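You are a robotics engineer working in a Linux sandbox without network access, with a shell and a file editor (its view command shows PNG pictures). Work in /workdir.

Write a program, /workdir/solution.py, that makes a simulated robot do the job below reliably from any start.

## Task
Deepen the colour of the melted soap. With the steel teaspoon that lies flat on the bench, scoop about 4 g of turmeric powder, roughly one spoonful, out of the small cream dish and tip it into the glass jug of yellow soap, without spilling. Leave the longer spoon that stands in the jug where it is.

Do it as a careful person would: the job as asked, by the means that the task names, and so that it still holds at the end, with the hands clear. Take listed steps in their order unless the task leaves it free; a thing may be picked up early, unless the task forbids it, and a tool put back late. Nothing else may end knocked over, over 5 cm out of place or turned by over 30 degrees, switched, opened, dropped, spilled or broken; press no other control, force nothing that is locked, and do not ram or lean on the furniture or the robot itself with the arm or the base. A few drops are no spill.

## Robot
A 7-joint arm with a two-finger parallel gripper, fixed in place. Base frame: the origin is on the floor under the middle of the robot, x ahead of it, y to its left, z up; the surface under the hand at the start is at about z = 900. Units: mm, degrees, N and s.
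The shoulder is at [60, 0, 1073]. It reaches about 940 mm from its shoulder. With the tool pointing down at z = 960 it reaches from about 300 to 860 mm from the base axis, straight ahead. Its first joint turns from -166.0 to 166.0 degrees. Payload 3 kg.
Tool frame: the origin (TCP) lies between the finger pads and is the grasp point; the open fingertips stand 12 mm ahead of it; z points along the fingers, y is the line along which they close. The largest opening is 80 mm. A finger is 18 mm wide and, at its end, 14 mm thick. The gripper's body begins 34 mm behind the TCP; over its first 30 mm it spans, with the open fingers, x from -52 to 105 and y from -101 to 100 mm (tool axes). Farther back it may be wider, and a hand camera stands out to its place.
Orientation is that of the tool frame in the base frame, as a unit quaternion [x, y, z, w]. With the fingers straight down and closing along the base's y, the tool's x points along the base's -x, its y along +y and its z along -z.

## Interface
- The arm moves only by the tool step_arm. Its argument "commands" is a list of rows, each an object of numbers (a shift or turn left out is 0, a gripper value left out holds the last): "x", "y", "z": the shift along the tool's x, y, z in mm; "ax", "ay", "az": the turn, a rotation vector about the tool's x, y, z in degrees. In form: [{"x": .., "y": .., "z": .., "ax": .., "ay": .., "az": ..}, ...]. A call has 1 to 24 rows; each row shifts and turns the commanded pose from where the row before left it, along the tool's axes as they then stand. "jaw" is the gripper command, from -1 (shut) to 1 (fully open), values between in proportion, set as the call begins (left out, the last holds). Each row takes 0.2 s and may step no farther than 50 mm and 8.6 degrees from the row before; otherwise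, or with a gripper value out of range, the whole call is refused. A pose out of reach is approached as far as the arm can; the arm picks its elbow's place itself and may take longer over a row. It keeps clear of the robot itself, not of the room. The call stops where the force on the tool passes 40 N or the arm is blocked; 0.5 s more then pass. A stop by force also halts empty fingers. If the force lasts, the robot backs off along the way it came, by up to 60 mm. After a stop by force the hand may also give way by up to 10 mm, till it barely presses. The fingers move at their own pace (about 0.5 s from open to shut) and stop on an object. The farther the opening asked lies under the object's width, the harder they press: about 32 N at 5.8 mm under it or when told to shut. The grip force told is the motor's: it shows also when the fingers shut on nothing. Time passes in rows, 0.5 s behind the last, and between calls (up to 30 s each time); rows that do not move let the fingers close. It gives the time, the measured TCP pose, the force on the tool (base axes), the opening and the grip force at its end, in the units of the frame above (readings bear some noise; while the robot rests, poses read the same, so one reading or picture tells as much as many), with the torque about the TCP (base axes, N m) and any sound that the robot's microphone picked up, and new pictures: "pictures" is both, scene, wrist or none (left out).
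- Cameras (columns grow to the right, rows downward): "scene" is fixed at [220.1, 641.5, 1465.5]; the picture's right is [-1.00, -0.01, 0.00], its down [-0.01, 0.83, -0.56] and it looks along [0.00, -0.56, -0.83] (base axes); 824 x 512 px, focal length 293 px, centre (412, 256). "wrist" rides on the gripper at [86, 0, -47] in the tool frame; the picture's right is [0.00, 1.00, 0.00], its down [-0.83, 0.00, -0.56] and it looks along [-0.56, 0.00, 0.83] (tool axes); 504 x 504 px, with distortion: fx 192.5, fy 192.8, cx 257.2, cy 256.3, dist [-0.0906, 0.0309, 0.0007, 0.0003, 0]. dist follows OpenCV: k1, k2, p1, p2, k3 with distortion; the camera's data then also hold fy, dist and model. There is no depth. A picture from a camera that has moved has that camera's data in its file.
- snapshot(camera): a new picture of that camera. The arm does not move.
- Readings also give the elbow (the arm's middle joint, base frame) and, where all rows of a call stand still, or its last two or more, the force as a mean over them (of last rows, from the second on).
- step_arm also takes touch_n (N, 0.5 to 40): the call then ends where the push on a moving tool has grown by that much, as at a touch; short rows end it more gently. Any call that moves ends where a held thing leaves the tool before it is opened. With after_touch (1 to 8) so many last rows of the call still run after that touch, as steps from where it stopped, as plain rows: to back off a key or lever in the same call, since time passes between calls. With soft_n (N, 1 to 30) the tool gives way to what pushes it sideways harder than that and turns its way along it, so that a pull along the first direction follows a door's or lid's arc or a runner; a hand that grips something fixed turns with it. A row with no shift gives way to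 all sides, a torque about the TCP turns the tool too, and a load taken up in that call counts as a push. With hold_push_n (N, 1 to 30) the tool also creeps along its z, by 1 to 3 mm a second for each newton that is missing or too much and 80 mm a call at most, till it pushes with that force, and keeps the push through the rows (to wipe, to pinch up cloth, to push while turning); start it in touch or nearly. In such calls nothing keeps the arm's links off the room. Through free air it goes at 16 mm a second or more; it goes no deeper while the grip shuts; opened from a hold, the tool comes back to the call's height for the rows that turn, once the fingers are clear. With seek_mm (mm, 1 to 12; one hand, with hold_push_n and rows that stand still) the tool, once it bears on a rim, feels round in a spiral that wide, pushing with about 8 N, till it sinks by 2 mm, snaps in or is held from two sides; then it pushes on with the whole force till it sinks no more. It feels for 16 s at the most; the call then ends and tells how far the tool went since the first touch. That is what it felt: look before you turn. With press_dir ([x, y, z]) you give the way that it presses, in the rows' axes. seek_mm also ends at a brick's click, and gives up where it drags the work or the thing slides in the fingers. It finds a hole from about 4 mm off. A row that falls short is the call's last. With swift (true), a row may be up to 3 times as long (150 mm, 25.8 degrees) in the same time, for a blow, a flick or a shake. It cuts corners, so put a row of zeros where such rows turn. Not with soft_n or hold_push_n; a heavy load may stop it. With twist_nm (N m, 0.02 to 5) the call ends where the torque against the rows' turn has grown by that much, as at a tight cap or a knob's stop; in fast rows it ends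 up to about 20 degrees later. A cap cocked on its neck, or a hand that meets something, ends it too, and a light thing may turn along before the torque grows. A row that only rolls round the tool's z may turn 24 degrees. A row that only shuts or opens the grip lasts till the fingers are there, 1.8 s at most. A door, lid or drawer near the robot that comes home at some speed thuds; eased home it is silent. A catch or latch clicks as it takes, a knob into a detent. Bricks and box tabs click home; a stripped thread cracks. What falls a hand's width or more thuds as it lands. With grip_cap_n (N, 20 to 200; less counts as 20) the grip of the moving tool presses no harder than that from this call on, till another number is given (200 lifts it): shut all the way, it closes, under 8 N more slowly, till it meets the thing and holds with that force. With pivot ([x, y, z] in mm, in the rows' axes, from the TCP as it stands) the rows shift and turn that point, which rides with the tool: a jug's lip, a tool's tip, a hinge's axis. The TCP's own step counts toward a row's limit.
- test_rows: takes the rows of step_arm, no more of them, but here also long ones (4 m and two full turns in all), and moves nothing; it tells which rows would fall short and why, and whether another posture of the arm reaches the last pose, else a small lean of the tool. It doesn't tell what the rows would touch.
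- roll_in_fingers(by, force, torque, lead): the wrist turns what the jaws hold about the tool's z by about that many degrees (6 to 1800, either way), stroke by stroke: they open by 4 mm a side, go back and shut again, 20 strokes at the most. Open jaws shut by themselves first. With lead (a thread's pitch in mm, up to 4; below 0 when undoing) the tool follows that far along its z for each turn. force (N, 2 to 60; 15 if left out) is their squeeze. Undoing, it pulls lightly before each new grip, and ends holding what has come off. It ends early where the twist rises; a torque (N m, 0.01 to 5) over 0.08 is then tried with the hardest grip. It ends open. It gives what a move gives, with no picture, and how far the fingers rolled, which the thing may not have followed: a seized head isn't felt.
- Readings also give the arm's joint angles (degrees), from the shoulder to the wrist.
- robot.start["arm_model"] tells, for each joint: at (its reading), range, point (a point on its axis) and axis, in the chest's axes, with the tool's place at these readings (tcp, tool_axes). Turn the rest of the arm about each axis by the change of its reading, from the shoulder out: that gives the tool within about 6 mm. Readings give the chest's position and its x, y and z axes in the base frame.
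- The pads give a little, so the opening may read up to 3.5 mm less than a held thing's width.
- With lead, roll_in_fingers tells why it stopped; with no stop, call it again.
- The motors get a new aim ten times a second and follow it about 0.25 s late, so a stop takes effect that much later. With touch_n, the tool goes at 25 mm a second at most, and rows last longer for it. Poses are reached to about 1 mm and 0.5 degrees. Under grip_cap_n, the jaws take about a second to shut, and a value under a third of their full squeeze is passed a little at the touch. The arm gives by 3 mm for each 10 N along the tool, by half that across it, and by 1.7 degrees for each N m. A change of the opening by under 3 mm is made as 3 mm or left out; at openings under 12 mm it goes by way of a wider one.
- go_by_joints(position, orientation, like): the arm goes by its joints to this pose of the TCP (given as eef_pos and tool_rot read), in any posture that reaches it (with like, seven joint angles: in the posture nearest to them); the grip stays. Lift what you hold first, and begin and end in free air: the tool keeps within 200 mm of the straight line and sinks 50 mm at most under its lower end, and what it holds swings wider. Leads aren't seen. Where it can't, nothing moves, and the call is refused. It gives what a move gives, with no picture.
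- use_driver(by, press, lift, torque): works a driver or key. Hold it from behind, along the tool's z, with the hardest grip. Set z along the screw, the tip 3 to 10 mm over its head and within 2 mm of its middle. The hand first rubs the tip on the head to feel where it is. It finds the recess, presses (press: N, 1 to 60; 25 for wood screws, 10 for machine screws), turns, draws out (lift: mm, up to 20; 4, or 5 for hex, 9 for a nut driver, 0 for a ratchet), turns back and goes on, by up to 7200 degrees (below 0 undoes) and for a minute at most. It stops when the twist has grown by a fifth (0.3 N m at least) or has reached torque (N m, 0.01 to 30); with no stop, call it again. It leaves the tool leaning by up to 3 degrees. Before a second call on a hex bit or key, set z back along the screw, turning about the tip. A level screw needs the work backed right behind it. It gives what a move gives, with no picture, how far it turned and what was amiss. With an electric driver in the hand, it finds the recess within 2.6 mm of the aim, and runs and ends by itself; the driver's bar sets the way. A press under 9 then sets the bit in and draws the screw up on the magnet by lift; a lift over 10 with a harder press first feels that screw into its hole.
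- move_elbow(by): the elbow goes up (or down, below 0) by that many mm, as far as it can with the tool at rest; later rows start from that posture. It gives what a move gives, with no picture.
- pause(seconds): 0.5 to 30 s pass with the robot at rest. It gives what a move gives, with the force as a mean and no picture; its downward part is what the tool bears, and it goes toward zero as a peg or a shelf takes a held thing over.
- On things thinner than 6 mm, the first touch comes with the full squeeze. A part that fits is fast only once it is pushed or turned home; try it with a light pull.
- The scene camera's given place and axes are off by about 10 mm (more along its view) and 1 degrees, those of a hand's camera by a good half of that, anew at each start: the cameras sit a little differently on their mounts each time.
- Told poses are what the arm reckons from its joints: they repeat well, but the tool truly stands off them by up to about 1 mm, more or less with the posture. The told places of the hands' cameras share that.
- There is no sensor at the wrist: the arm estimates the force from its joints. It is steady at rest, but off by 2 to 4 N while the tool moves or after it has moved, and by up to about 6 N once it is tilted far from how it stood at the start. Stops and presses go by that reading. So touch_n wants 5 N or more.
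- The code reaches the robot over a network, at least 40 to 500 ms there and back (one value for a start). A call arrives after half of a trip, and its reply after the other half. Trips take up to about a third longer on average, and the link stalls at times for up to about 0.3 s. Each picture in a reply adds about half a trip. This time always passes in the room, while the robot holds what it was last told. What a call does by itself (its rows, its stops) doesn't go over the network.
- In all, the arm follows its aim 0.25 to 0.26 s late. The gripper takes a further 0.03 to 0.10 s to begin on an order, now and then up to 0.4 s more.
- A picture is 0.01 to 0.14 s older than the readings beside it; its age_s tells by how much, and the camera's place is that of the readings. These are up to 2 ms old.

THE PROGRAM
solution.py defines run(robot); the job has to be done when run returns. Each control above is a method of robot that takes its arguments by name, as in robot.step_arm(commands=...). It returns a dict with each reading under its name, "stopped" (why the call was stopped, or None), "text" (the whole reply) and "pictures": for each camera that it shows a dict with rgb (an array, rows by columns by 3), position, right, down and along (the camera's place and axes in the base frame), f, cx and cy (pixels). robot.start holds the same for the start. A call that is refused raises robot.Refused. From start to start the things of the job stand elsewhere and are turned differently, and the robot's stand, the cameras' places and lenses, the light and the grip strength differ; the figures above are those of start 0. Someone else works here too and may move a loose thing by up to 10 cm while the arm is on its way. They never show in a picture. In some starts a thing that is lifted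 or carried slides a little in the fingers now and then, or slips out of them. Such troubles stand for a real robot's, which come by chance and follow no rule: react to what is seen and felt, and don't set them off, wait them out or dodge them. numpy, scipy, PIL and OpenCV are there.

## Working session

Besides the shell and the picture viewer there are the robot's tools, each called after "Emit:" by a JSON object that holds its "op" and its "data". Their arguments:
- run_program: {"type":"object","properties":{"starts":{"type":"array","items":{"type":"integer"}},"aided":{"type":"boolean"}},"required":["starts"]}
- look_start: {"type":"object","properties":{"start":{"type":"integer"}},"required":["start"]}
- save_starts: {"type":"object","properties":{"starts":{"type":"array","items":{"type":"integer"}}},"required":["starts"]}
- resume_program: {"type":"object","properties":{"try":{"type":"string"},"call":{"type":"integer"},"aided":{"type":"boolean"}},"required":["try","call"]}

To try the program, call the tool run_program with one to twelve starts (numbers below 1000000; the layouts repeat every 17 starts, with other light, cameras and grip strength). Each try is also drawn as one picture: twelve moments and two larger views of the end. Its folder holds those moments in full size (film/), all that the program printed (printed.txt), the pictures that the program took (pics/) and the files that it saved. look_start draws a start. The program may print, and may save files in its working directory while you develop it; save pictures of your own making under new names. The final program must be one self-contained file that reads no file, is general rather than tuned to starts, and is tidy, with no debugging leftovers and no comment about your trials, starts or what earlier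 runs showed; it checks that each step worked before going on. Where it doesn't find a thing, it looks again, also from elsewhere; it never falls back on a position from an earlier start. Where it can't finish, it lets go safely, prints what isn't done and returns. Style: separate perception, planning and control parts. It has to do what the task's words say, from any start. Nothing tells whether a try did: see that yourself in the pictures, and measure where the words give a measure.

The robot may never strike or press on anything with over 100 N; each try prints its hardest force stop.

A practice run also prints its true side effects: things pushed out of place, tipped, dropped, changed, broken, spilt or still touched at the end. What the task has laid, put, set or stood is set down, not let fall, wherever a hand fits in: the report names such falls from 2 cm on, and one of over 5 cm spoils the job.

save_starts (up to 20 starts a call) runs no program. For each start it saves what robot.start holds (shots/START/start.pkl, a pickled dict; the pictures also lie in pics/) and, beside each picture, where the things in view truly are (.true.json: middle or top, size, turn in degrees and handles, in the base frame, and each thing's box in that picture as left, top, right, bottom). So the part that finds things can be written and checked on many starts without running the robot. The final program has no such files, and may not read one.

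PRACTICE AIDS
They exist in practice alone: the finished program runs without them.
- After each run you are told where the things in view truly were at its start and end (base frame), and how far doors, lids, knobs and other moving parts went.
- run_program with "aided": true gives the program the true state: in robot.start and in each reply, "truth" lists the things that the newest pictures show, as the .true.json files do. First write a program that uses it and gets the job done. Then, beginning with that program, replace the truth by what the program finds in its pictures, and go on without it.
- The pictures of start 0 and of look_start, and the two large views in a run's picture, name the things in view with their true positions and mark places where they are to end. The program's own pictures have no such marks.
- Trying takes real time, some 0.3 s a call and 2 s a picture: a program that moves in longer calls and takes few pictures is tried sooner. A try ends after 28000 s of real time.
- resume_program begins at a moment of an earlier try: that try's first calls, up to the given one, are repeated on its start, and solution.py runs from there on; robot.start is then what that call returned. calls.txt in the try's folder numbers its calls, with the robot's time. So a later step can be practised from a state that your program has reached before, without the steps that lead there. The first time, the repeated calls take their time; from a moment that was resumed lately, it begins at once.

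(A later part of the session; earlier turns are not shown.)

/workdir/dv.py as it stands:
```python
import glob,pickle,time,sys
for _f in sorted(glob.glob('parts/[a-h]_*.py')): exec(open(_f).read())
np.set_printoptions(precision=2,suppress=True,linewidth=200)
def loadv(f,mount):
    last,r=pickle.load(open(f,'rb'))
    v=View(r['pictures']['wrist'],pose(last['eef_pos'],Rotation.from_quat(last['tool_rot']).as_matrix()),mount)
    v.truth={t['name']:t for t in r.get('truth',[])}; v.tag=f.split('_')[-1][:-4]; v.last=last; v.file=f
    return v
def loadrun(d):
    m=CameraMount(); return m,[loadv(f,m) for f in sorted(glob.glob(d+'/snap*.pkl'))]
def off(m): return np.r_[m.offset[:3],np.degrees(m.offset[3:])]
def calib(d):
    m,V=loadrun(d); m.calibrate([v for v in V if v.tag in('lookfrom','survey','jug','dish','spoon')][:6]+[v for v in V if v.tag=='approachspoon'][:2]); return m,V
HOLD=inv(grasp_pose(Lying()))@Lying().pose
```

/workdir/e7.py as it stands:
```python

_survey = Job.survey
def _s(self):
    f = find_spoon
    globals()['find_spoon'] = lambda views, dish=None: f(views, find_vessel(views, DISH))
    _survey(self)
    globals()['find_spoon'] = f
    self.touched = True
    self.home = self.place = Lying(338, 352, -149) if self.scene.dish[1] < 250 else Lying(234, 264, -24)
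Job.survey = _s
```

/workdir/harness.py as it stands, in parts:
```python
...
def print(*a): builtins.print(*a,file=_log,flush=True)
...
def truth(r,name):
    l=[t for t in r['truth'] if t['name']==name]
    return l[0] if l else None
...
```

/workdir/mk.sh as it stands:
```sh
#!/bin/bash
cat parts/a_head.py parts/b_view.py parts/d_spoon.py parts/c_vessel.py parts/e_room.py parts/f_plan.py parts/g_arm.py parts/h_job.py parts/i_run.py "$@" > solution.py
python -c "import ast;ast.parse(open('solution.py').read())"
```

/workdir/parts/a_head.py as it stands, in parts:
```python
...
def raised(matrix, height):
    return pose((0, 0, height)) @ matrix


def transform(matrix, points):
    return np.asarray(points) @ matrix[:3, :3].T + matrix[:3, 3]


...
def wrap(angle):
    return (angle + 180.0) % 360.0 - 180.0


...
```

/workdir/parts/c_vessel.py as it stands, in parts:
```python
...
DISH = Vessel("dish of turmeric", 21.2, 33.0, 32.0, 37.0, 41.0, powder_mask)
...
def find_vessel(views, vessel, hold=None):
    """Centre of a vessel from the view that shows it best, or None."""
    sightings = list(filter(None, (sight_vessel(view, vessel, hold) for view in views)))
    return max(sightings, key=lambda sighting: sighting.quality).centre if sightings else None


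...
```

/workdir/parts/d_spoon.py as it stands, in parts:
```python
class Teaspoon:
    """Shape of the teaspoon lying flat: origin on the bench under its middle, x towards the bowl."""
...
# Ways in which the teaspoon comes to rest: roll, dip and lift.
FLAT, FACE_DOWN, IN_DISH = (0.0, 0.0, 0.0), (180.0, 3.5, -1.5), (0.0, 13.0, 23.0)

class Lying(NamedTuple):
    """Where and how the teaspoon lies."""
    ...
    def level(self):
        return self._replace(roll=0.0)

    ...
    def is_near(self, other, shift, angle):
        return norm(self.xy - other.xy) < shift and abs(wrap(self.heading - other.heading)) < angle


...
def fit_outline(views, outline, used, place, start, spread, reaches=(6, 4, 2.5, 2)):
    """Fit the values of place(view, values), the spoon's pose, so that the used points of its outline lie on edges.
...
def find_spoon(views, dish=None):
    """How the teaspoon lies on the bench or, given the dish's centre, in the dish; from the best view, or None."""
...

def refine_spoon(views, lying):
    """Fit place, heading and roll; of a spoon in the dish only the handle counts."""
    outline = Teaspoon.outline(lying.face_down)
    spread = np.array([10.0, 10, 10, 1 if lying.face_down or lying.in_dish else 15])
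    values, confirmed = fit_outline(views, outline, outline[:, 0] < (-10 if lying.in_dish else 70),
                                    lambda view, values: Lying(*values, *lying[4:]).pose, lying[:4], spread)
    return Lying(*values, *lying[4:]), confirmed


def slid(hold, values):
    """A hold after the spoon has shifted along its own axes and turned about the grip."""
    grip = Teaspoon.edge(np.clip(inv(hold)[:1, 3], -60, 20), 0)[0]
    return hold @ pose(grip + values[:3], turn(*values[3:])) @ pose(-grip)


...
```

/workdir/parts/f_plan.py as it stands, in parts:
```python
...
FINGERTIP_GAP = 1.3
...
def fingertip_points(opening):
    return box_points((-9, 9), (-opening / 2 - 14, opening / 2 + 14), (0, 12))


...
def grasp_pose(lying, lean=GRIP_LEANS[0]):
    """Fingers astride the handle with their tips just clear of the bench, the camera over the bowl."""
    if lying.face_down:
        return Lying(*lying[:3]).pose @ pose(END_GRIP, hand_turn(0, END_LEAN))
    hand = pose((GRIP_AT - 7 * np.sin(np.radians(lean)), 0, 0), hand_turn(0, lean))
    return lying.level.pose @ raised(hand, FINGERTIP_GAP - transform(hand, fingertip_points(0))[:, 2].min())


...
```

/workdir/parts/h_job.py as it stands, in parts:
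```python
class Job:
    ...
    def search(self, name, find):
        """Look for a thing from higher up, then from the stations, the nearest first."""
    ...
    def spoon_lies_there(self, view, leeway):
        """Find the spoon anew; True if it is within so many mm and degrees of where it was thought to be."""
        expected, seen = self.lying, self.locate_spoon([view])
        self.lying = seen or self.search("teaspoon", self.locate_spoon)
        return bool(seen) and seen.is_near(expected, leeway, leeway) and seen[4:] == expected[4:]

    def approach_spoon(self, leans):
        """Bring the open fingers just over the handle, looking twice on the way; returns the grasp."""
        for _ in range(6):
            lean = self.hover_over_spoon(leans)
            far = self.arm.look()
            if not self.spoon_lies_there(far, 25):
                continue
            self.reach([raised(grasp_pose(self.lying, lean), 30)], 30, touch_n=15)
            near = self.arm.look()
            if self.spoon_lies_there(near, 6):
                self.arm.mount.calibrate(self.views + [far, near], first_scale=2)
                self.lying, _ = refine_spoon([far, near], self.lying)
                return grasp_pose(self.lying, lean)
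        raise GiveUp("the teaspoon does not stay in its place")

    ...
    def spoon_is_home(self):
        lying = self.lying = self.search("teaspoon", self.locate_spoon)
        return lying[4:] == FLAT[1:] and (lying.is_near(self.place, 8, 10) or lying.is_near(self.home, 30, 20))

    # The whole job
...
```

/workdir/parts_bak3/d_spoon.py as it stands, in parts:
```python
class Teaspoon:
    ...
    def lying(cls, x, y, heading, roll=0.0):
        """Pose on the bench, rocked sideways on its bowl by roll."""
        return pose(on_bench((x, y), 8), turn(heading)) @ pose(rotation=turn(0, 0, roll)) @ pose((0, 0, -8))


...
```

View /workdir/v/a.png

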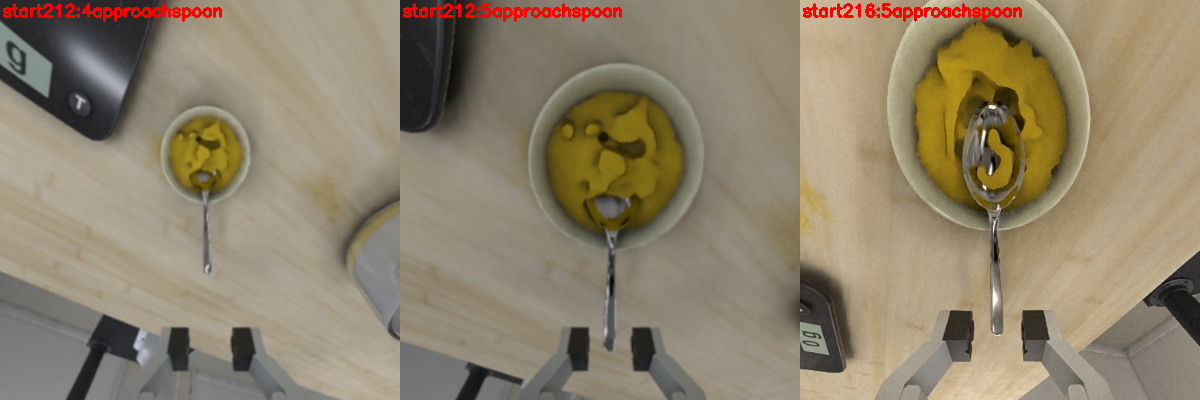

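```bash
cd /workdir && python - <<'E'
def sub(s,a,b,n=1):
    assert s.count(a)>=1,a
    return s.replace(a,b)
def cut(s,a,b,new):
    i=s.index(a); j=s.index(b,i) if b else len(s)
    return s[:i]+new+s[j:]
s=open('parts/d_spoon.py').read()
s=cut(s,'def refine_spoon','def slid(','''def refine_spoon(views, lying):
    """Fit the spoon as far as its way of resting leaves it free; in the dish only the handle counts."""
    outline = Teaspoon.outline(lying.face_down)
    freedom = (1, 5, 3) if lying.in_dish else (1 if lying.face_down else 15, 0.01, 0.01)
    values, confirmed = fit_outline(views, outline, outline[:, 0] < (-10 if lying.in_dish else 70),
                                    lambda view, values: Lying(*values).pose, lying, np.array([10, 10, 10, *freedom]))
    return Lying(*values), confirmed


''')
s=sub(s,'''        return norm(self.xy - other.xy) < shift and abs(wrap(self.heading - other.heading)) < angle
''','''        return (norm(self.xy - other.xy) < shift and abs(wrap(self.heading - other.heading)) < angle
                and (self.face_down, self.in_dish) == (other.face_down, other.in_dish))
''')
s=sub(s,"(0.0, 13.0, 23.0)","(0.0, 13.0, 25.0)")
open('parts/d_spoon.py','w').write(s)
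s=open('parts/h_job.py').read()
s=sub(s," and seen[4:] == expected[4:]","")
s=sub(s,"self.spoon_lies_there(near, 6)","self.spoon_lies_there(near, 18 if self.lying.in_dish else 6)")
s=sub(s,'''        lying = self.lying = self.search("teaspoon", self.locate_spoon)
        return lying[4:] == FLAT[1:] and (lying.is_near(self.place, 8, 10) or lying.is_near(self.home, 30, 20))
''','''        self.lying = self.search("teaspoon", self.locate_spoon)
        return self.lying.is_near(self.place, 8, 10) or self.lying.is_near(self.home, 30, 20)
''')
open('parts/h_job.py','w').write(s)
s=open('parts/f_plan.py').read()
s=sub(s,'''    return lying.level.pose @ raised(hand, FINGERTIP_GAP - transform(hand, fingertip_points(0))[:, 2].min())
''','''    gap = -2.0 if lying.in_dish else FINGERTIP_GAP
    return lying.level.pose @ raised(hand, gap - transform(hand, fingertip_points(0))[:, 2].min())
''')
open('parts/f_plan.py','w').write(s)
E
cat > t32.py <<'E'
exec(open('dv.py').read())
for d in ('029_start216','030_start212'):
    m,V=calib('runs/'+d); dish=find_vessel(V[:4],DISH); far,near=V[4:6]; t=near.truth['teaspoon']; print(t['centre'],t['yaw'],t['tilt'])
    print(find_spoon([far]),find_spoon([near]))
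    a,b=find_spoon([far],dish),find_spoon([near],dish); c,q=refine_spoon([far,near],b); print(np.array([a,b,c]),q, transform(c.pose,(0,0,6.5)))
E
python t32.py; ./mk.sh dbg.py e7.py
```

```text
[201.0, 423.0, 931.0] -23.0 11
None None
[[194.62 423.89 337.67   0.05  -0.69  24.67]
 [200.55 421.15 337.31   0.02  10.76  24.08]
 [201.92 420.59 337.47   0.02  10.72  23.84]] 0.9538461538461539 [201.66 420.7  930.36]
[556.0, 185.0, 933.0] 36.0 16
None None
[[554.45 183.21  36.45  -0.01  13.07  24.81]
 [556.13 184.9   36.37  -0.01  18.35  24.97]
 [554.11 182.81  35.95  -0.06  30.86  11.81]] 1.0 [553.49 182.36 918.52]
```

```bash
cd /workdir && python - <<'E'
s=open('parts/d_spoon.py').read()
a="    freedom = (1, 5, 3) if lying.in_dish else (1 if lying.face_down else 15, 0.01, 0.01)\n"
assert a in s
s=s.replace(a,"    spread = np.array([10, 10, 10, 1 if lying.face_down or lying.in_dish else 15, 1.5 if lying.in_dish else 0.01, 0.01])\n").replace("lying, np.array([10, 10, 10, *freedom]))","lying, spread)")
open('parts/d_spoon.py','w').write(s)
E
python t32.py; ./mk.sh dbg.py e7.py; grep -h '^survey' runs/027_start212/log.txt runs/030_start212/log.txt
```

```text
[201.0, 423.0, 931.0] -23.0 11
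None None
[[194.21 424.09 337.69   0.05  -1.39  25.  ]
 [200.8  420.93 337.22   0.02  10.12  25.  ]
 [202.28 420.34 337.36   0.03  10.12  25.  ]] 0.9615384615384616 [202.04 420.44 931.52]
[556.0, 185.0, 933.0] 36.0 16
None None
[[554.53 183.27  36.46  -0.01  13.    25.  ]
 [556.11 184.9   36.37  -0.01  18.3   25.  ]
 [557.15 185.48  36.26  -0.04  18.64  25.  ]] 1.0 [556.76 185.19 931.58]
survey spoon [338.3 352.3 210.6  -1.1] dish [598.8 215.5] jug [663.5 -50.6] stir 357 mount [ -3.4  -4.1 -12.9   0.6   0.2  -0.2] 0.96
survey spoon [557.6 184.2  38.8  -0.4] dish [598.7 215.2] jug [663.4 -51.2] stir 357 mount [ -3.   -4.3 -13.3   0.6   0.2  -0.2] 0.96
```

Emit:
{"op": "resume_program", "data": {"try": "027_start212", "call": 29, "aided": true}}

```text
start 212: the program ran to its end; ended at 515 s after 639 calls; force stops 0; side effects: none; picture: runs/031_start212/film.png
truly, at the start (base frame, mm): teaspoon middle [338.0, 352.0, 907.0], turned -149.0 degrees; small dish middle [599.0, 216.0, 916.0], turned 22.0 degrees; glass measuring jug middle [671.0, -69.0, 954.0], turned 106.0 degrees; kitchen scale tare button middle [574.0, 330.0, 919.0], slid to -0.0 (shut 0.0, open 2.0); stirring spoon middle [701.0, -51.0, 965.0], turned 168.0 degrees
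truly, at the end (base frame, mm): teaspoon middle [545.0, 197.0, 931.0], turned 22.0 degrees; small dish middle [599.0, 216.0, 916.0], turned 22.0 degrees; glass measuring jug middle [671.0, -69.0, 954.0], turned 106.0 degrees; kitchen scale tare button middle [574.0, 330.0, 919.0], slid to -0.0 (shut 0.0, open 2.0); kitchen scale middle [660.0, 385.0, 909.0], turned -90.0 degrees; melting jug middle [910.0, 230.0, 972.0], turned -60.0 degrees; cube of soap base middle [844.0, 377.0, 916.0], turned -90.0 degrees; cube of soap base middle [875.0, 376.0, 916.0], turned -96.0 degrees; soap base tub middle [875.0, 425.0, 925.0], turned -90.0 degrees
truly, parts that move: kitchen scale tare button slides from 0 (shut) to 2 (open) mm: -0 at the start, -0 to -0 on the way, -0 at the end; microwave time dial turns from 0 (shut) to 330 (open) degrees: 0 at the start, 0 to 0 on the way, 0 at the end; microwave start button slides from 0 (shut) to 2 (open) mm: -0 at the start, -0 to -0 on the way, -0 at the end; microwave stop button slides from 0 (shut) to 2 (open) mm: -0 at the start, -0 to -0 on the way, -0 at the end
Stopped: the arm fell short.
Not done: no turmeric has gone into the jug.
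Not done: the teaspoon may not be back in its place.
```

```bash
cd /workdir && python rep.py 031 | cut -c1-2500; grep -v '^   NOGO' runs/031_start212/log.txt | sed -n '/^grip/,$p' | cut -c1-210 | head -30; grep NOGO runs/031_start212/log.txt | cut -c1-190 | sed -n '1p;9p;17p'
```

```text
212(L8) agr0.96 st357 A+-0 g6.2 x*16 tw375 put_lo tw365 [1.7 0.7 -19.8] [-0.2 14.1 -2. ] q0.97 scoop RAISED BadHold() [0.5 -1.6 -22. ] [-0.5 16.2 2.1] q0.75 lay search spoon_ A+-2 g6.2 SLIP search spoon_! A+-14 touch err [-0.2 -0.1 3.4] level_ A+3 g6.2 SLIP search spoon_! A+-3 g6.4 tw375 [-0.7 1.5 -6.8] [0.4 4. -1.6] q0.97 p0.69 tw365 [-1.4 0.4 -5.3] [-0.1 3.1 -1.4] q0.99 p1.00 SHORT t281.9 n20 [582.2 207.2 1036.3] err [-3.9 -2.2 0.1] o 6.2 F [-2.6, 2. scoop RAISED GiveUp('the arm fell short') x*272 go_to_work RAISED GiveUp('the arm cannot work there') put_load_back RAISED GiveUp('the arm cannot work there') x*240 lay_down RAISED GiveUp("the hand cannot get at the teaspoon's place") touch err [0. -0.8 21.9] SHORT t514.3 n7 [578.3 204.2 1120. ] err [-1.6 -1. -73.9] o 24.2 F [-1.0, 3
grip True 6.2
   step t98.1 n5 [539.8 172.9 978.9] err [-0.4 -0.4 -0.6] o 6.4 F [-2.3, 0.5, 1.2] in [22.4 -0.7 19.9]  
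pick_up None
   step t108.1 n9 [541.7 172.6 951.8] err [-0.4  0.4  0.1] o 6.4 F [-0.6, -0.1, 2.3] in [22.3 -0.5 20.7]  
go_to_work twist 375 of [365, 375, 355, 345, 335, 145]
   step t115.0 n20 [ 579.9  201.1 1036.8] err [-1.5 -1.3  0.3] o 6.4 F [-1.9, 4.5, 1.5] in [22.6 -1.  20. ]  
   step t116.1 n5 [ 579.9  201.1 1036.8] err [-1.4 -0.8  0.1] o 6.4 F [-0.3, 4.4, 2.2] in [22.5 -1.6 19.7]  
   step t119.8 n14 [541.7 172.6 951.8] err [-1.6 -0.8 -0.4] o 6.4 F [-1.3, 0.6, 1.3] in [22.3  0.3 19.3]  
put_load_back None
   step t122.0 n4 [528.6 179.8 976.6] err [-0.4 -1.1  0.6] o 6.4 F [-0.6, 1.1, 3.0] in [22.3 -0.6 19.3]  
go_to_work twist 365 of [365, 375, 355, 345, 335, 145]
  look 6 hoveroverdish ('teasp', [551.0, 191.0, 962.0], 27.0, 10) ('small', [599.0, 216.0, 916.0], 22.0, 0)
measure_hold tip [  1.7   0.7 -19.8] ypr [-0.2 14.1 -2. ] q0.97
sight [599.  216.2]
scoop RAISED BadHold()
   step t127.0 n14 [416.1 256.  946.9] err [ 0.4  0.3 -0.5] o 6.4 F [-0.9, 1.0, 2.2] in [22.6  0.5 19.8]  
   step t130.7 n14 [361.7 367.5 946.9] err [-0.8  0.3 -0.6] o 6.4 F [-1.1, 1.1, 1.1] in [22.7  0.5 19.4]  
  look 7 laydown ('teasp', [336.0, 353.0, 939.0], -149.0, 6) ('small', [599.0, 216.0, 916.0], 22.0, 0)
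measure_hold tip [  0.5  -1.6 -22. ] ypr [-0.5 16.2  2.1] q0.75
   step t136.1 n8 [362.2 365.6 917.1] err [0.2 0.1 0.5] o 6.4 F [-1.8, 3.3, 3.1] in [21.9  0.4 21.3]  
   step t137.4 n1 [362.2 365.6 917.1] err [0.2 0.  0.5] o 23.5 F [-2.2, 3.1, 2.0]   
   step t139.7 n7 [ 362.2  365.6 1020. ] err [-0.3 -0.2  0.7] o 23.5 F [-0.4, 1.1, 2.6]   
lay_down None
   step t141.9 n6 [ 362.2  365.6 1120. ] err [ 0.1  0.  -0.1] o 23.5 F [-2.3, 1.6, 2.9]   
  look 8 search ('teasp', [337.0, 351.0, 907.0], -148.0, 0) ('small', [599.0, 216.0, 916.0], 22.0, 0)
search [337.2 350.9 212.   -0.3  -0.   -0. ]
spoon_is_home True
   step t143.7 n1 [ 362.2  365.6 1120. ] err [ 0.2 -0.1 -0.3] o 23.5 F [-2.2, 1.6, 2.8]   
   step t146.2 n5 [ 357.1  363.3 1070. ] err [-0.5  0.2  0.4] o 23.5 F [-0.5, 3.1, 1.2]   
  look 9 approachspoon ('teasp', [337.0, 351.0, 907.0], -148.0, 0) ('small', [599.0, 216.0, 916.0], 22.0, 0)
   NOGO 12 twist 376->366 would fall short: row 11 (row 11: the arm is stretched; short by 5.0 mm and 3.0 degrees; another posture of the arm reaches the last pose)
   NOGO 12 twist 376->366 would fall short: row 11 (row 11: the arm is stretched; short by 5.0 mm and 3.0 degrees; another posture of the arm reaches the last pose)
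   NOGO 12 twist 364->375 would fall short: row 1 (row 1: joint 3 at its end (1 is at the shoulder); short by 23.0 mm and 0.0 degrees; another posture of the arm reaches the last pose)
```

```bash
cd /workdir && ls && cat mk.sh && wc -l parts/* && cat parts/a_head.py parts/f_plan.py
```

```text
base.py
cams.py
cfg.py
clear.py
dbg.py
dev.py
dv.py
e1.py
e2.py
e3.py
e4.py
e5.py
e6.py
e7.py
exp_scoop.py
g.py
g2.py
harness.py
lay.py
loads.pkl
m1.py
mk.sh
mont.py
parts
parts_bak3
pics
plan.py
pp.py
rep.py
runs
sh2.py
shots
shots.py
slips.py
solution.py
start0
summ.py
t1.py
t10.py
t11.py
t12.py
t13.py
t14.py
t15.py
t16.py
t17.py
t18.py
t19.py
t2.py
t20.py
t21.py
t22.py
t23.py
t24.py
t25.py
t26.py
t27.py
t28.py
t29.py
t3.py
t30.py
t31.py
t32.py
t4.py
t5.py
t6.py
t7.py
t8.py
t9.py
tile.py
v
weights.txt
#!/bin/bash
cat parts/a_head.py parts/b_view.py parts/d_spoon.py parts/c_vessel.py parts/e_room.py parts/f_plan.py parts/g_arm.py parts/h_job.py parts/i_run.py "$@" > solution.py
python -c "import ast;ast.parse(open('solution.py').read())"
  101 parts/a_head.py
  174 parts/b_view.py
  108 parts/c_vessel.py
  219 parts/d_spoon.py
   45 parts/e_room.py
  275 parts/f_plan.py
   97 parts/g_arm.py
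  322 parts/h_job.py
   14 parts/i_run.py
 1355 total
"""Scoop a spoonful of turmeric from the small dish into the jug of soap.

Units are mm and degrees, poses are 4 x 4 matrices in the robot's base frame.
"""
from contextlib import suppress
from dataclasses import dataclass
from itertools import islice, product
from typing import NamedTuple

import cv2
import numpy as np
from numpy.linalg import inv, norm
from scipy import ndimage
from scipy.interpolate import PchipInterpolator
from scipy.optimize import least_squares
from scipy.spatial.transform import Rotation

BENCH_Z = 900.0
SHOULDER = np.array([60.0, 0.0, 1073.0])


class GiveUp(Exception):
    """The job cannot be carried on."""


class Dropped(Exception):
    """The teaspoon is no longer between the fingers."""


class BadHold(Exception):
    """The teaspoon has slid too far in the fingers to work with."""


# ---------------------------------------------------------------- geometry

def pose(position=(0, 0, 0), rotation=np.eye(3)):
    matrix = np.eye(4)
    matrix[:3, :3], matrix[:3, 3] = rotation, position
    return matrix


def turn(heading=0.0, pitch=0.0, roll=0.0):
    """Rotation of a frame whose x points along heading and dips by pitch."""
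    return Rotation.from_euler("ZYX", [heading, pitch, roll], degrees=True).as_matrix()


def hand_turn(heading, lean=0.0, roll=0.0):
    """Fingers down, camera towards heading, the hand leaning back from it."""
    return turn(heading, 0, roll) @ turn(0, -lean, 180)


def raised(matrix, height):
    return pose((0, 0, height)) @ matrix


def transform(matrix, points):
    return np.asarray(points) @ matrix[:3, :3].T + matrix[:3, 3]


def rotation_vector(rotation):
    return Rotation.from_matrix(rotation).as_rotvec(degrees=True)


def angle_between(a, b):
    return norm(rotation_vector(a[:3, :3].T @ b[:3, :3]))


def distance(a, b):
    return norm(a[:3, 3] - b[:3, 3])


def wrap(angle):
    return (angle + 180.0) % 360.0 - 180.0


def direction(heading):
    return np.array([np.cos(np.radians(heading)), np.sin(np.radians(heading))])


def bearing(vector):
    return np.degrees(np.arctan2(vector[1], vector[0]))


def azimuth(point):
    """Direction in which a point lies as seen from the shoulder."""
    return bearing(np.asarray(point)[:2] - SHOULDER[:2])


def hand_heading(hand):
    """Where the camera side of the hand points, read off its y axis so that it holds at any lean."""
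    return bearing(hand[:3, 1]) + 90


def blend(a, b, share):
    swing = Rotation.from_rotvec(share * rotation_vector(a[:3, :3].T @ b[:3, :3]), degrees=True)
    return pose(a[:3, 3] + share * (b[:3, 3] - a[:3, 3]), a[:3, :3] @ swing.as_matrix())


def on_bench(xy, height=0.0):
    return np.array([xy[0], xy[1], BENCH_Z + height])


# ---------------------------------------------------------------- planning

GRIP_AT = -22.0
GRIP_LEANS = (12.0, -8.0, 30.0)
GRIP_OPENING = 24.0
FINGERTIP_GAP = 1.3
LOW_HEIGHT = 45.0
SAFE_HEIGHT = 170.0
EASY_TWISTS = (75.0, 375.0)
BOWS = (0, -50, 50, -100, 100, -150, 150, -200)

# Ways of the spoon's tip: mm ahead of the vessel's aim point, mm over the bench, degrees of dip.
DISH_HOVER = (15, 75, 0)
DISH_ENTRY = [(-8, 58, 38), (-18, 38, 55)]
STROKE = [(-18, 38, 55), (-14, 23, 54), (-7, 13.2, 48), (2, 10.7, 40), (13, 11.2, 29), (23, 15.2, 19),
          (28, 22, 11), (28, 32, 3), (25, 45, -5)]
LOAD_CHECK = (22, 60, -6)
TIP_BACK = [LOAD_CHECK, (5, 55, 25), (-8, 44, 55), (-12, 44, 82)]
JUG_HOVER = (15, 156, -6)
POUR = [JUG_HOVER, (5, 128, 18), (-5, 108, 42), (-12, 108, 62), (-15, 114, 78), (-15, 120, 88)]
POUR_OFFSET = 27.0
# Way of the TCP that turns a spoon held by its end: it swings under the hand, then its tip
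# drags on the bench and pivots it in the fingers till it lies face up.
END_GRIP, END_LEAN = (-57.0, 0.0, 16.0), 35.0
TURN_OVER = [(-57, 90, -END_LEAN), (-70, 130, 10), (-80, 138, 45), (-82, 133, 65), (-80, 123, 65),
             (-45, 112, 56), (-10, 90, 45), (25, 58, 29), (45, 32, 16), (57, 16, 6)]
# With a full spoon: mm and degrees a row.
GENTLE_PACES = (28, 5)


def box_points(x, y, z, spacing=16.0):
    """Points on the faces of a box."""
    axes = [np.linspace(low, high, int(np.ceil((high - low) / spacing)) + 1) for low, high in (x, y, z)]
    points = np.stack(np.meshgrid(*axes), -1).reshape(-1, 3)
    return points[((points == points.min(0)) | (points == points.max(0))).any(1)]


def fingertip_points(opening):
    return box_points((-9, 9), (-opening / 2 - 14, opening / 2 + 14), (0, 12))


def hand_points(opening):
    """Surface of the fingers, the body, the camera and the wrist, in the tool frame."""
    return np.vstack([fingertip_points(opening),
                      box_points((-11, 11), (-opening / 2 - 26, opening / 2 + 26), (-34, -18)),
                      box_points((-45, 35), (-101, 101), (-100, -34), 22),
                      box_points((35, 105), (-30, 30), (-90, -34), 20),
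                      box_points((-60, 60), (-60, 60), (-300, -100), 40)])


def body_with_spoon(hold):
    return np.vstack([hand_points(8), transform(hold, Teaspoon.outline()[::8] * [1, 1, 0])])


class Scene:
    """What is known of the bench, and how near a motion comes to it."""

    def __init__(self, dish, jug, stirrer, heights):
        self.dish, self.jug, self.stirrer, self.heights = dish, jug, stirrer, heights

    def posts(self, with_dish=True):
        """(centre, radius, height) of the jug, the long spoon in it and the dish."""
        return [(self.jug, JUG.outer_radius + 6, JUG.height + 2),
                (self.jug + 78 * direction(self.stirrer), 22, JUG.height + 23),
                (self.dish, DISH.outer_radius, DISH.height)][:2 + with_dish]

    def clearance(self, hands, body, with_dish=True):
        """Least distance of the body's points from the posts."""
        points = np.vstack([transform(hand, body) for hand in hands])
        return min(np.maximum(norm(points[:, :2] - centre, axis=1) - radius, points[:, 2] - BENCH_Z - height).min()
                   for centre, radius, height in self.posts(with_dish))

    def intrusion(self, hands, body, ignore):
        """Mean depth of the body's points in space that was not seen to be free, at its worst pose."""
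        points = np.array([transform(hand, body) for hand in hands])
        return np.maximum(BENCH_Z + self.heights.tops_at(points, *ignore) - points[..., 2], 0).mean(1).max()

    def skimming(self, hands, body):
        """The poses of a swing, brought as low as its lower end wherever the body then passes over everything."""
        points = np.array([transform(hand, body) for hand in hands])
        tops = self.heights.tops_at(points, self.dish, 70)
        for centre, radius, height in self.posts():
            tops = np.maximum(tops, (height + 10) * (norm(points[..., :2] - centre, axis=-1) < radius + 15))
        places = np.array([hand[:3, 3] for hand in hands])
        heights = places[:, 2] - BENCH_Z
        needed = np.clip(heights + (BENCH_Z + tops + 5 - points[..., 2]).max(1), LOW_HEIGHT, SAFE_HEIGHT)
        needed = ndimage.uniform_filter1d(ndimage.maximum_filter1d(needed, 5), 3)
        for end in (0, -1):
            slope = heights[end] - norm(places[:, :2] - places[end, :2], axis=1)
            needed = np.maximum(needed, np.maximum(slope, heights.min()))
        return [raised(hand, lift) for hand, lift in zip(hands, needed - heights)]

    def carrying_risk(self, hands, hold):
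        """Grows with the length of a carry, its height and its nearness to the bench's edge and to things."""
        places = np.array([(hand @ hold)[:3, 3] for hand in hands])
        risks = 30 + places[:, 2] - BENCH_Z + 2 * np.maximum(80 - self.heights.room_at(places), 0)
        return norm(np.diff(places, axis=0), axis=1) @ risks[1:] / 100 + 10 * strain(hands)


def twist_of(hand):
    """Turn of the hand against the arm, within the range that the wrist can do."""
    return (hand_heading(hand) - azimuth(hand[:3, 3]) - 45) % 360 + 45


def strain(hands):
    """How far the poses push the arm towards the ends of its reach."""
    stretch = max(norm(transform(hand, (0, 0, -210)) - SHOULDER) for hand in hands)
    tuck = min(norm((transform(hand, (0, 0, -210)) - SHOULDER)[:2]) for hand in hands)
    return max(stretch - 740, 0) + max(300 - tuck, 0)


def swing(start, goal, twists, bow=0.0):
    """Poses that lead round the shoulder from start to goal, bowed outwards, while the wrist turns between the twists."""
    ends = []
    for hand, twist in zip((start, goal), twists):
        offset = hand[:3, 3] - SHOULDER
        ends.append(np.array([azimuth(hand[:3, 3]), norm(offset[:2]), offset[2], twist]))
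    tilts = [pose(rotation=turn(-hand_heading(hand)) @ hand[:3, :3]) for hand in (start, goal)]
    poses = []
    for share in np.linspace(0, 1, 21):
        angle, radius, height, twist = ends[0] + share * (ends[1] - ends[0])
        position = SHOULDER + np.append((radius + bow * np.sin(np.pi * share)) * direction(angle), height)
        poses.append(pose(position, turn(angle + twist)) @ blend(*tilts, share))
    return poses


def crossings(start, goal, twists, scene, hold):
    """Swings from over the start to over the goal: low and over bare bench with the spoon, else above everything."""
    if hold is None:
        ends = [raised(hand, max(BENCH_Z + SAFE_HEIGHT - hand[2, 3], 0)) for hand in (start, goal)]
        return [swing(*ends, twists, bow) for bow in BOWS]
    swings = [scene.skimming(swing(start, goal, twists, bow), body_with_spoon(hold)) for bow in BOWS]
    return sorted(swings, key=lambda hands: scene.carrying_risk([start] + hands + [goal], hold))


def routes(start, start_twist, goal, scene, hold):
    """Ways up, across and down, the best first.

    Near the ends of the wrist's range the arm cannot rise far, so the hand
    does that part of its turn on the way up or down, where there is room for it.
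    """
    body = hand_points(GRIP_OPENING) if hold is None else body_with_spoon(hold)
    for goal_twist in twist_of(goal) + np.array([0, 360, -360]):
        twists = (start_twist, goal_twist)
        if 10 < goal_twist < 440:
            for chosen in dict.fromkeys([tuple(np.clip(twists, *EASY_TWISTS)), twists]):
                for across in crossings(start, goal, chosen, scene, hold):
                    legs = [blend(*leg, share) for leg in ((start, across[0]), (across[-1], goal))
                            for share in (0.25, 0.5, 0.75)]
                    if chosen == twists or scene is None or scene.clearance(legs, body) > 5:
                        yield across + [goal]


def survey_pose(angle, radius, twist, height=300.0):
    return pose(on_bench(SHOULDER[:2] + radius * direction(angle), height), hand_turn(angle + twist, 15))


def grasp_pose(lying, lean=GRIP_LEANS[0]):
    """Fingers astride the handle with their tips just clear of the bench, the camera over the bowl."""
    if lying.face_down:
        return Lying(*lying[:3]).pose @ pose(END_GRIP, hand_turn(0, END_LEAN))
    hand = pose((GRIP_AT - 7 * np.sin(np.radians(lean)), 0, 0), hand_turn(0, lean))
    gap = -2.0 if lying.in_dish else FINGERTIP_GAP
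    return lying.level.pose @ raised(hand, gap - transform(hand, fingertip_points(0))[:, 2].min())


def press_pose(lying):
    """Shut fingertips on the flat end of the handle."""
    return lying.level.pose @ pose((-57, 0, 12), hand_turn(0))


def stroke_way(deeper):
    return [(ahead, height - deeper * (height < 20), dip) for ahead, height, dip in STROKE]


def smooth_way(way, count):
    way = np.array(way, float)
    run = np.append(0, np.cumsum(norm(np.diff(way, axis=0) * [1, 1, 0.7], axis=1)))
    return PchipInterpolator(run, way)(np.linspace(0, run[-1], count + 1))[1:]


@dataclass
class SpoonWork:
    """Hand poses that lead the held spoon's tip along a way at an aim point."""
    aim: np.ndarray
    heading: float
    hold: np.ndarray

    def at(self, ahead, height, dip):
        tip = pose(on_bench(self.aim + ahead * direction(self.heading), height), turn(self.heading, dip))
        return tip @ pose(-Teaspoon.TIP) @ inv(self.hold)

    def along(self, way):
        return [self.at(*station) for station in way]


def rank_works(scene, aims, hold, way, ignore, extra_cost):
    """Ways to work at one of the aim points that keep the hand off the jug, the best first."""
    body, ranked = hand_points(8), []
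    for aim, twist in product(aims, range(75, 376, 10)):
        work = SpoonWork(aim, azimuth(aim) + twist, hold)
        hands = work.along(way)
        gap = scene.clearance(hands, body, with_dish=False)
        cost = extra_cost(work, gap) + 0.3 * strain(hands) + 0.05 * abs(twist - 275)
        if gap > 5 and np.isfinite(cost):
            ranked.append((cost + 3 * scene.intrusion(hands, body, ignore), work))
    return [work for _, work in sorted(ranked, key=lambda entry: entry[0])]


def scoop_options(scene, hold):
    return rank_works(scene, [scene.dish], hold, [DISH_HOVER] + STROKE[::2], (scene.dish, 1.7 * DISH.outer_radius),
                      lambda work, gap: max(35 - gap, 0))


def pour_aim(scene):
    return scene.jug - POUR_OFFSET * direction(scene.stirrer)


def pour_options(scene, hold):
    """Headings for tipping, by preference across the long spoon's direction."""
    return rank_works(scene, [pour_aim(scene)], hold, POUR, (scene.jug, 1.7 * JUG.outer_radius),
                      lambda work, gap: 10 * max(direction(work.heading) @ direction(scene.stirrer), 0))


def shifts_around(radii):
    return [np.zeros(2)] + [radius * direction(angle) for radius in radii for angle in range(10, 360, 45)]


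def turn_over_options(scene, lying):
    """Stretches of bare bench to turn the spoon over on, such that it can be taken again afterwards."""
    def cost(work, gap):
        track = work.aim + np.linspace(-115, 75, 12)[:, None] * direction(work.heading)
        if (scene.heights.room_at(track).min() < 25 or scene.clearance(work.along(TURN_OVER), hand_points(8)) < 15
                or twist_of(grasp_pose(Lying(*work.aim, work.heading + 180))) % 360 < EASY_TWISTS[0]):
            return np.inf
        return 0.02 * norm(work.aim - lying.xy)

    tip_at_tcp = inv(pose(Teaspoon.TIP, hand_turn(0)))
    return rank_works(scene, lying.xy + shifts_around((50, 100, 160)), tip_at_tcp, TURN_OVER, (lying.xy, 0), cost)


def lay_down_pose(place, hold):
    """Hand pose in which the held spoon rests flat at a place, or is as low as the fingertips let it."""
    hand = place.pose @ inv(hold)
    lowest = transform(hand, fingertip_points(GRIP_OPENING))[:, 2].min()
    return raised(hand, max(BENCH_Z + FINGERTIP_GAP - lowest, 0.3))


def free_places(scene, home, hold, for_good):
    """Places for the spoon near its home that leave room for the hand, the nearest and easiest first.

    A place that is not for good only serves to take the spoon anew, so there it may be turned further.
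    """
    def cost(place):
        grasp = grasp_pose(place)
        awkward = abs(twist_of(grasp) - np.clip(twist_of(grasp), 65, 370))
        return norm(np.subtract(place, home)) + awkward * (2 if for_good else 5) + 3 * strain([grasp]) * (place.x != home.x)

    body = np.vstack([body_with_spoon(hold), hand_points(GRIP_OPENING)])
    turns = (0, -15, 15) if for_good else (0, -15, 15, -45, 45)
    places = [Lying(*home.xy + shift, home.heading + angle)
              for shift, angle in product(shifts_around((15, 30, 42, 70, 100)), turns)]
    for place in sorted(places, key=cost):
        bare = place == home or scene.heights.room_at(transform(place.pose, Teaspoon.outline()[::8])).min() > 9
        if bare and scene.clearance([lay_down_pose(place, hold)], body) > 1:
            yield place


def hold_is_usable(hold):
    """Whether the spoon sits near enough to the way it was gripped for the hand to clear the vessels."""
    change = inv(grasp_pose(Lying()) @ hold) @ Lying().pose
    _, dip, roll = Rotation.from_matrix(change[:3, :3]).as_euler("ZYX", degrees=True)
    return abs(dip) < 12 and abs(roll) < 12 and abs(change[0, 3]) < 15
```

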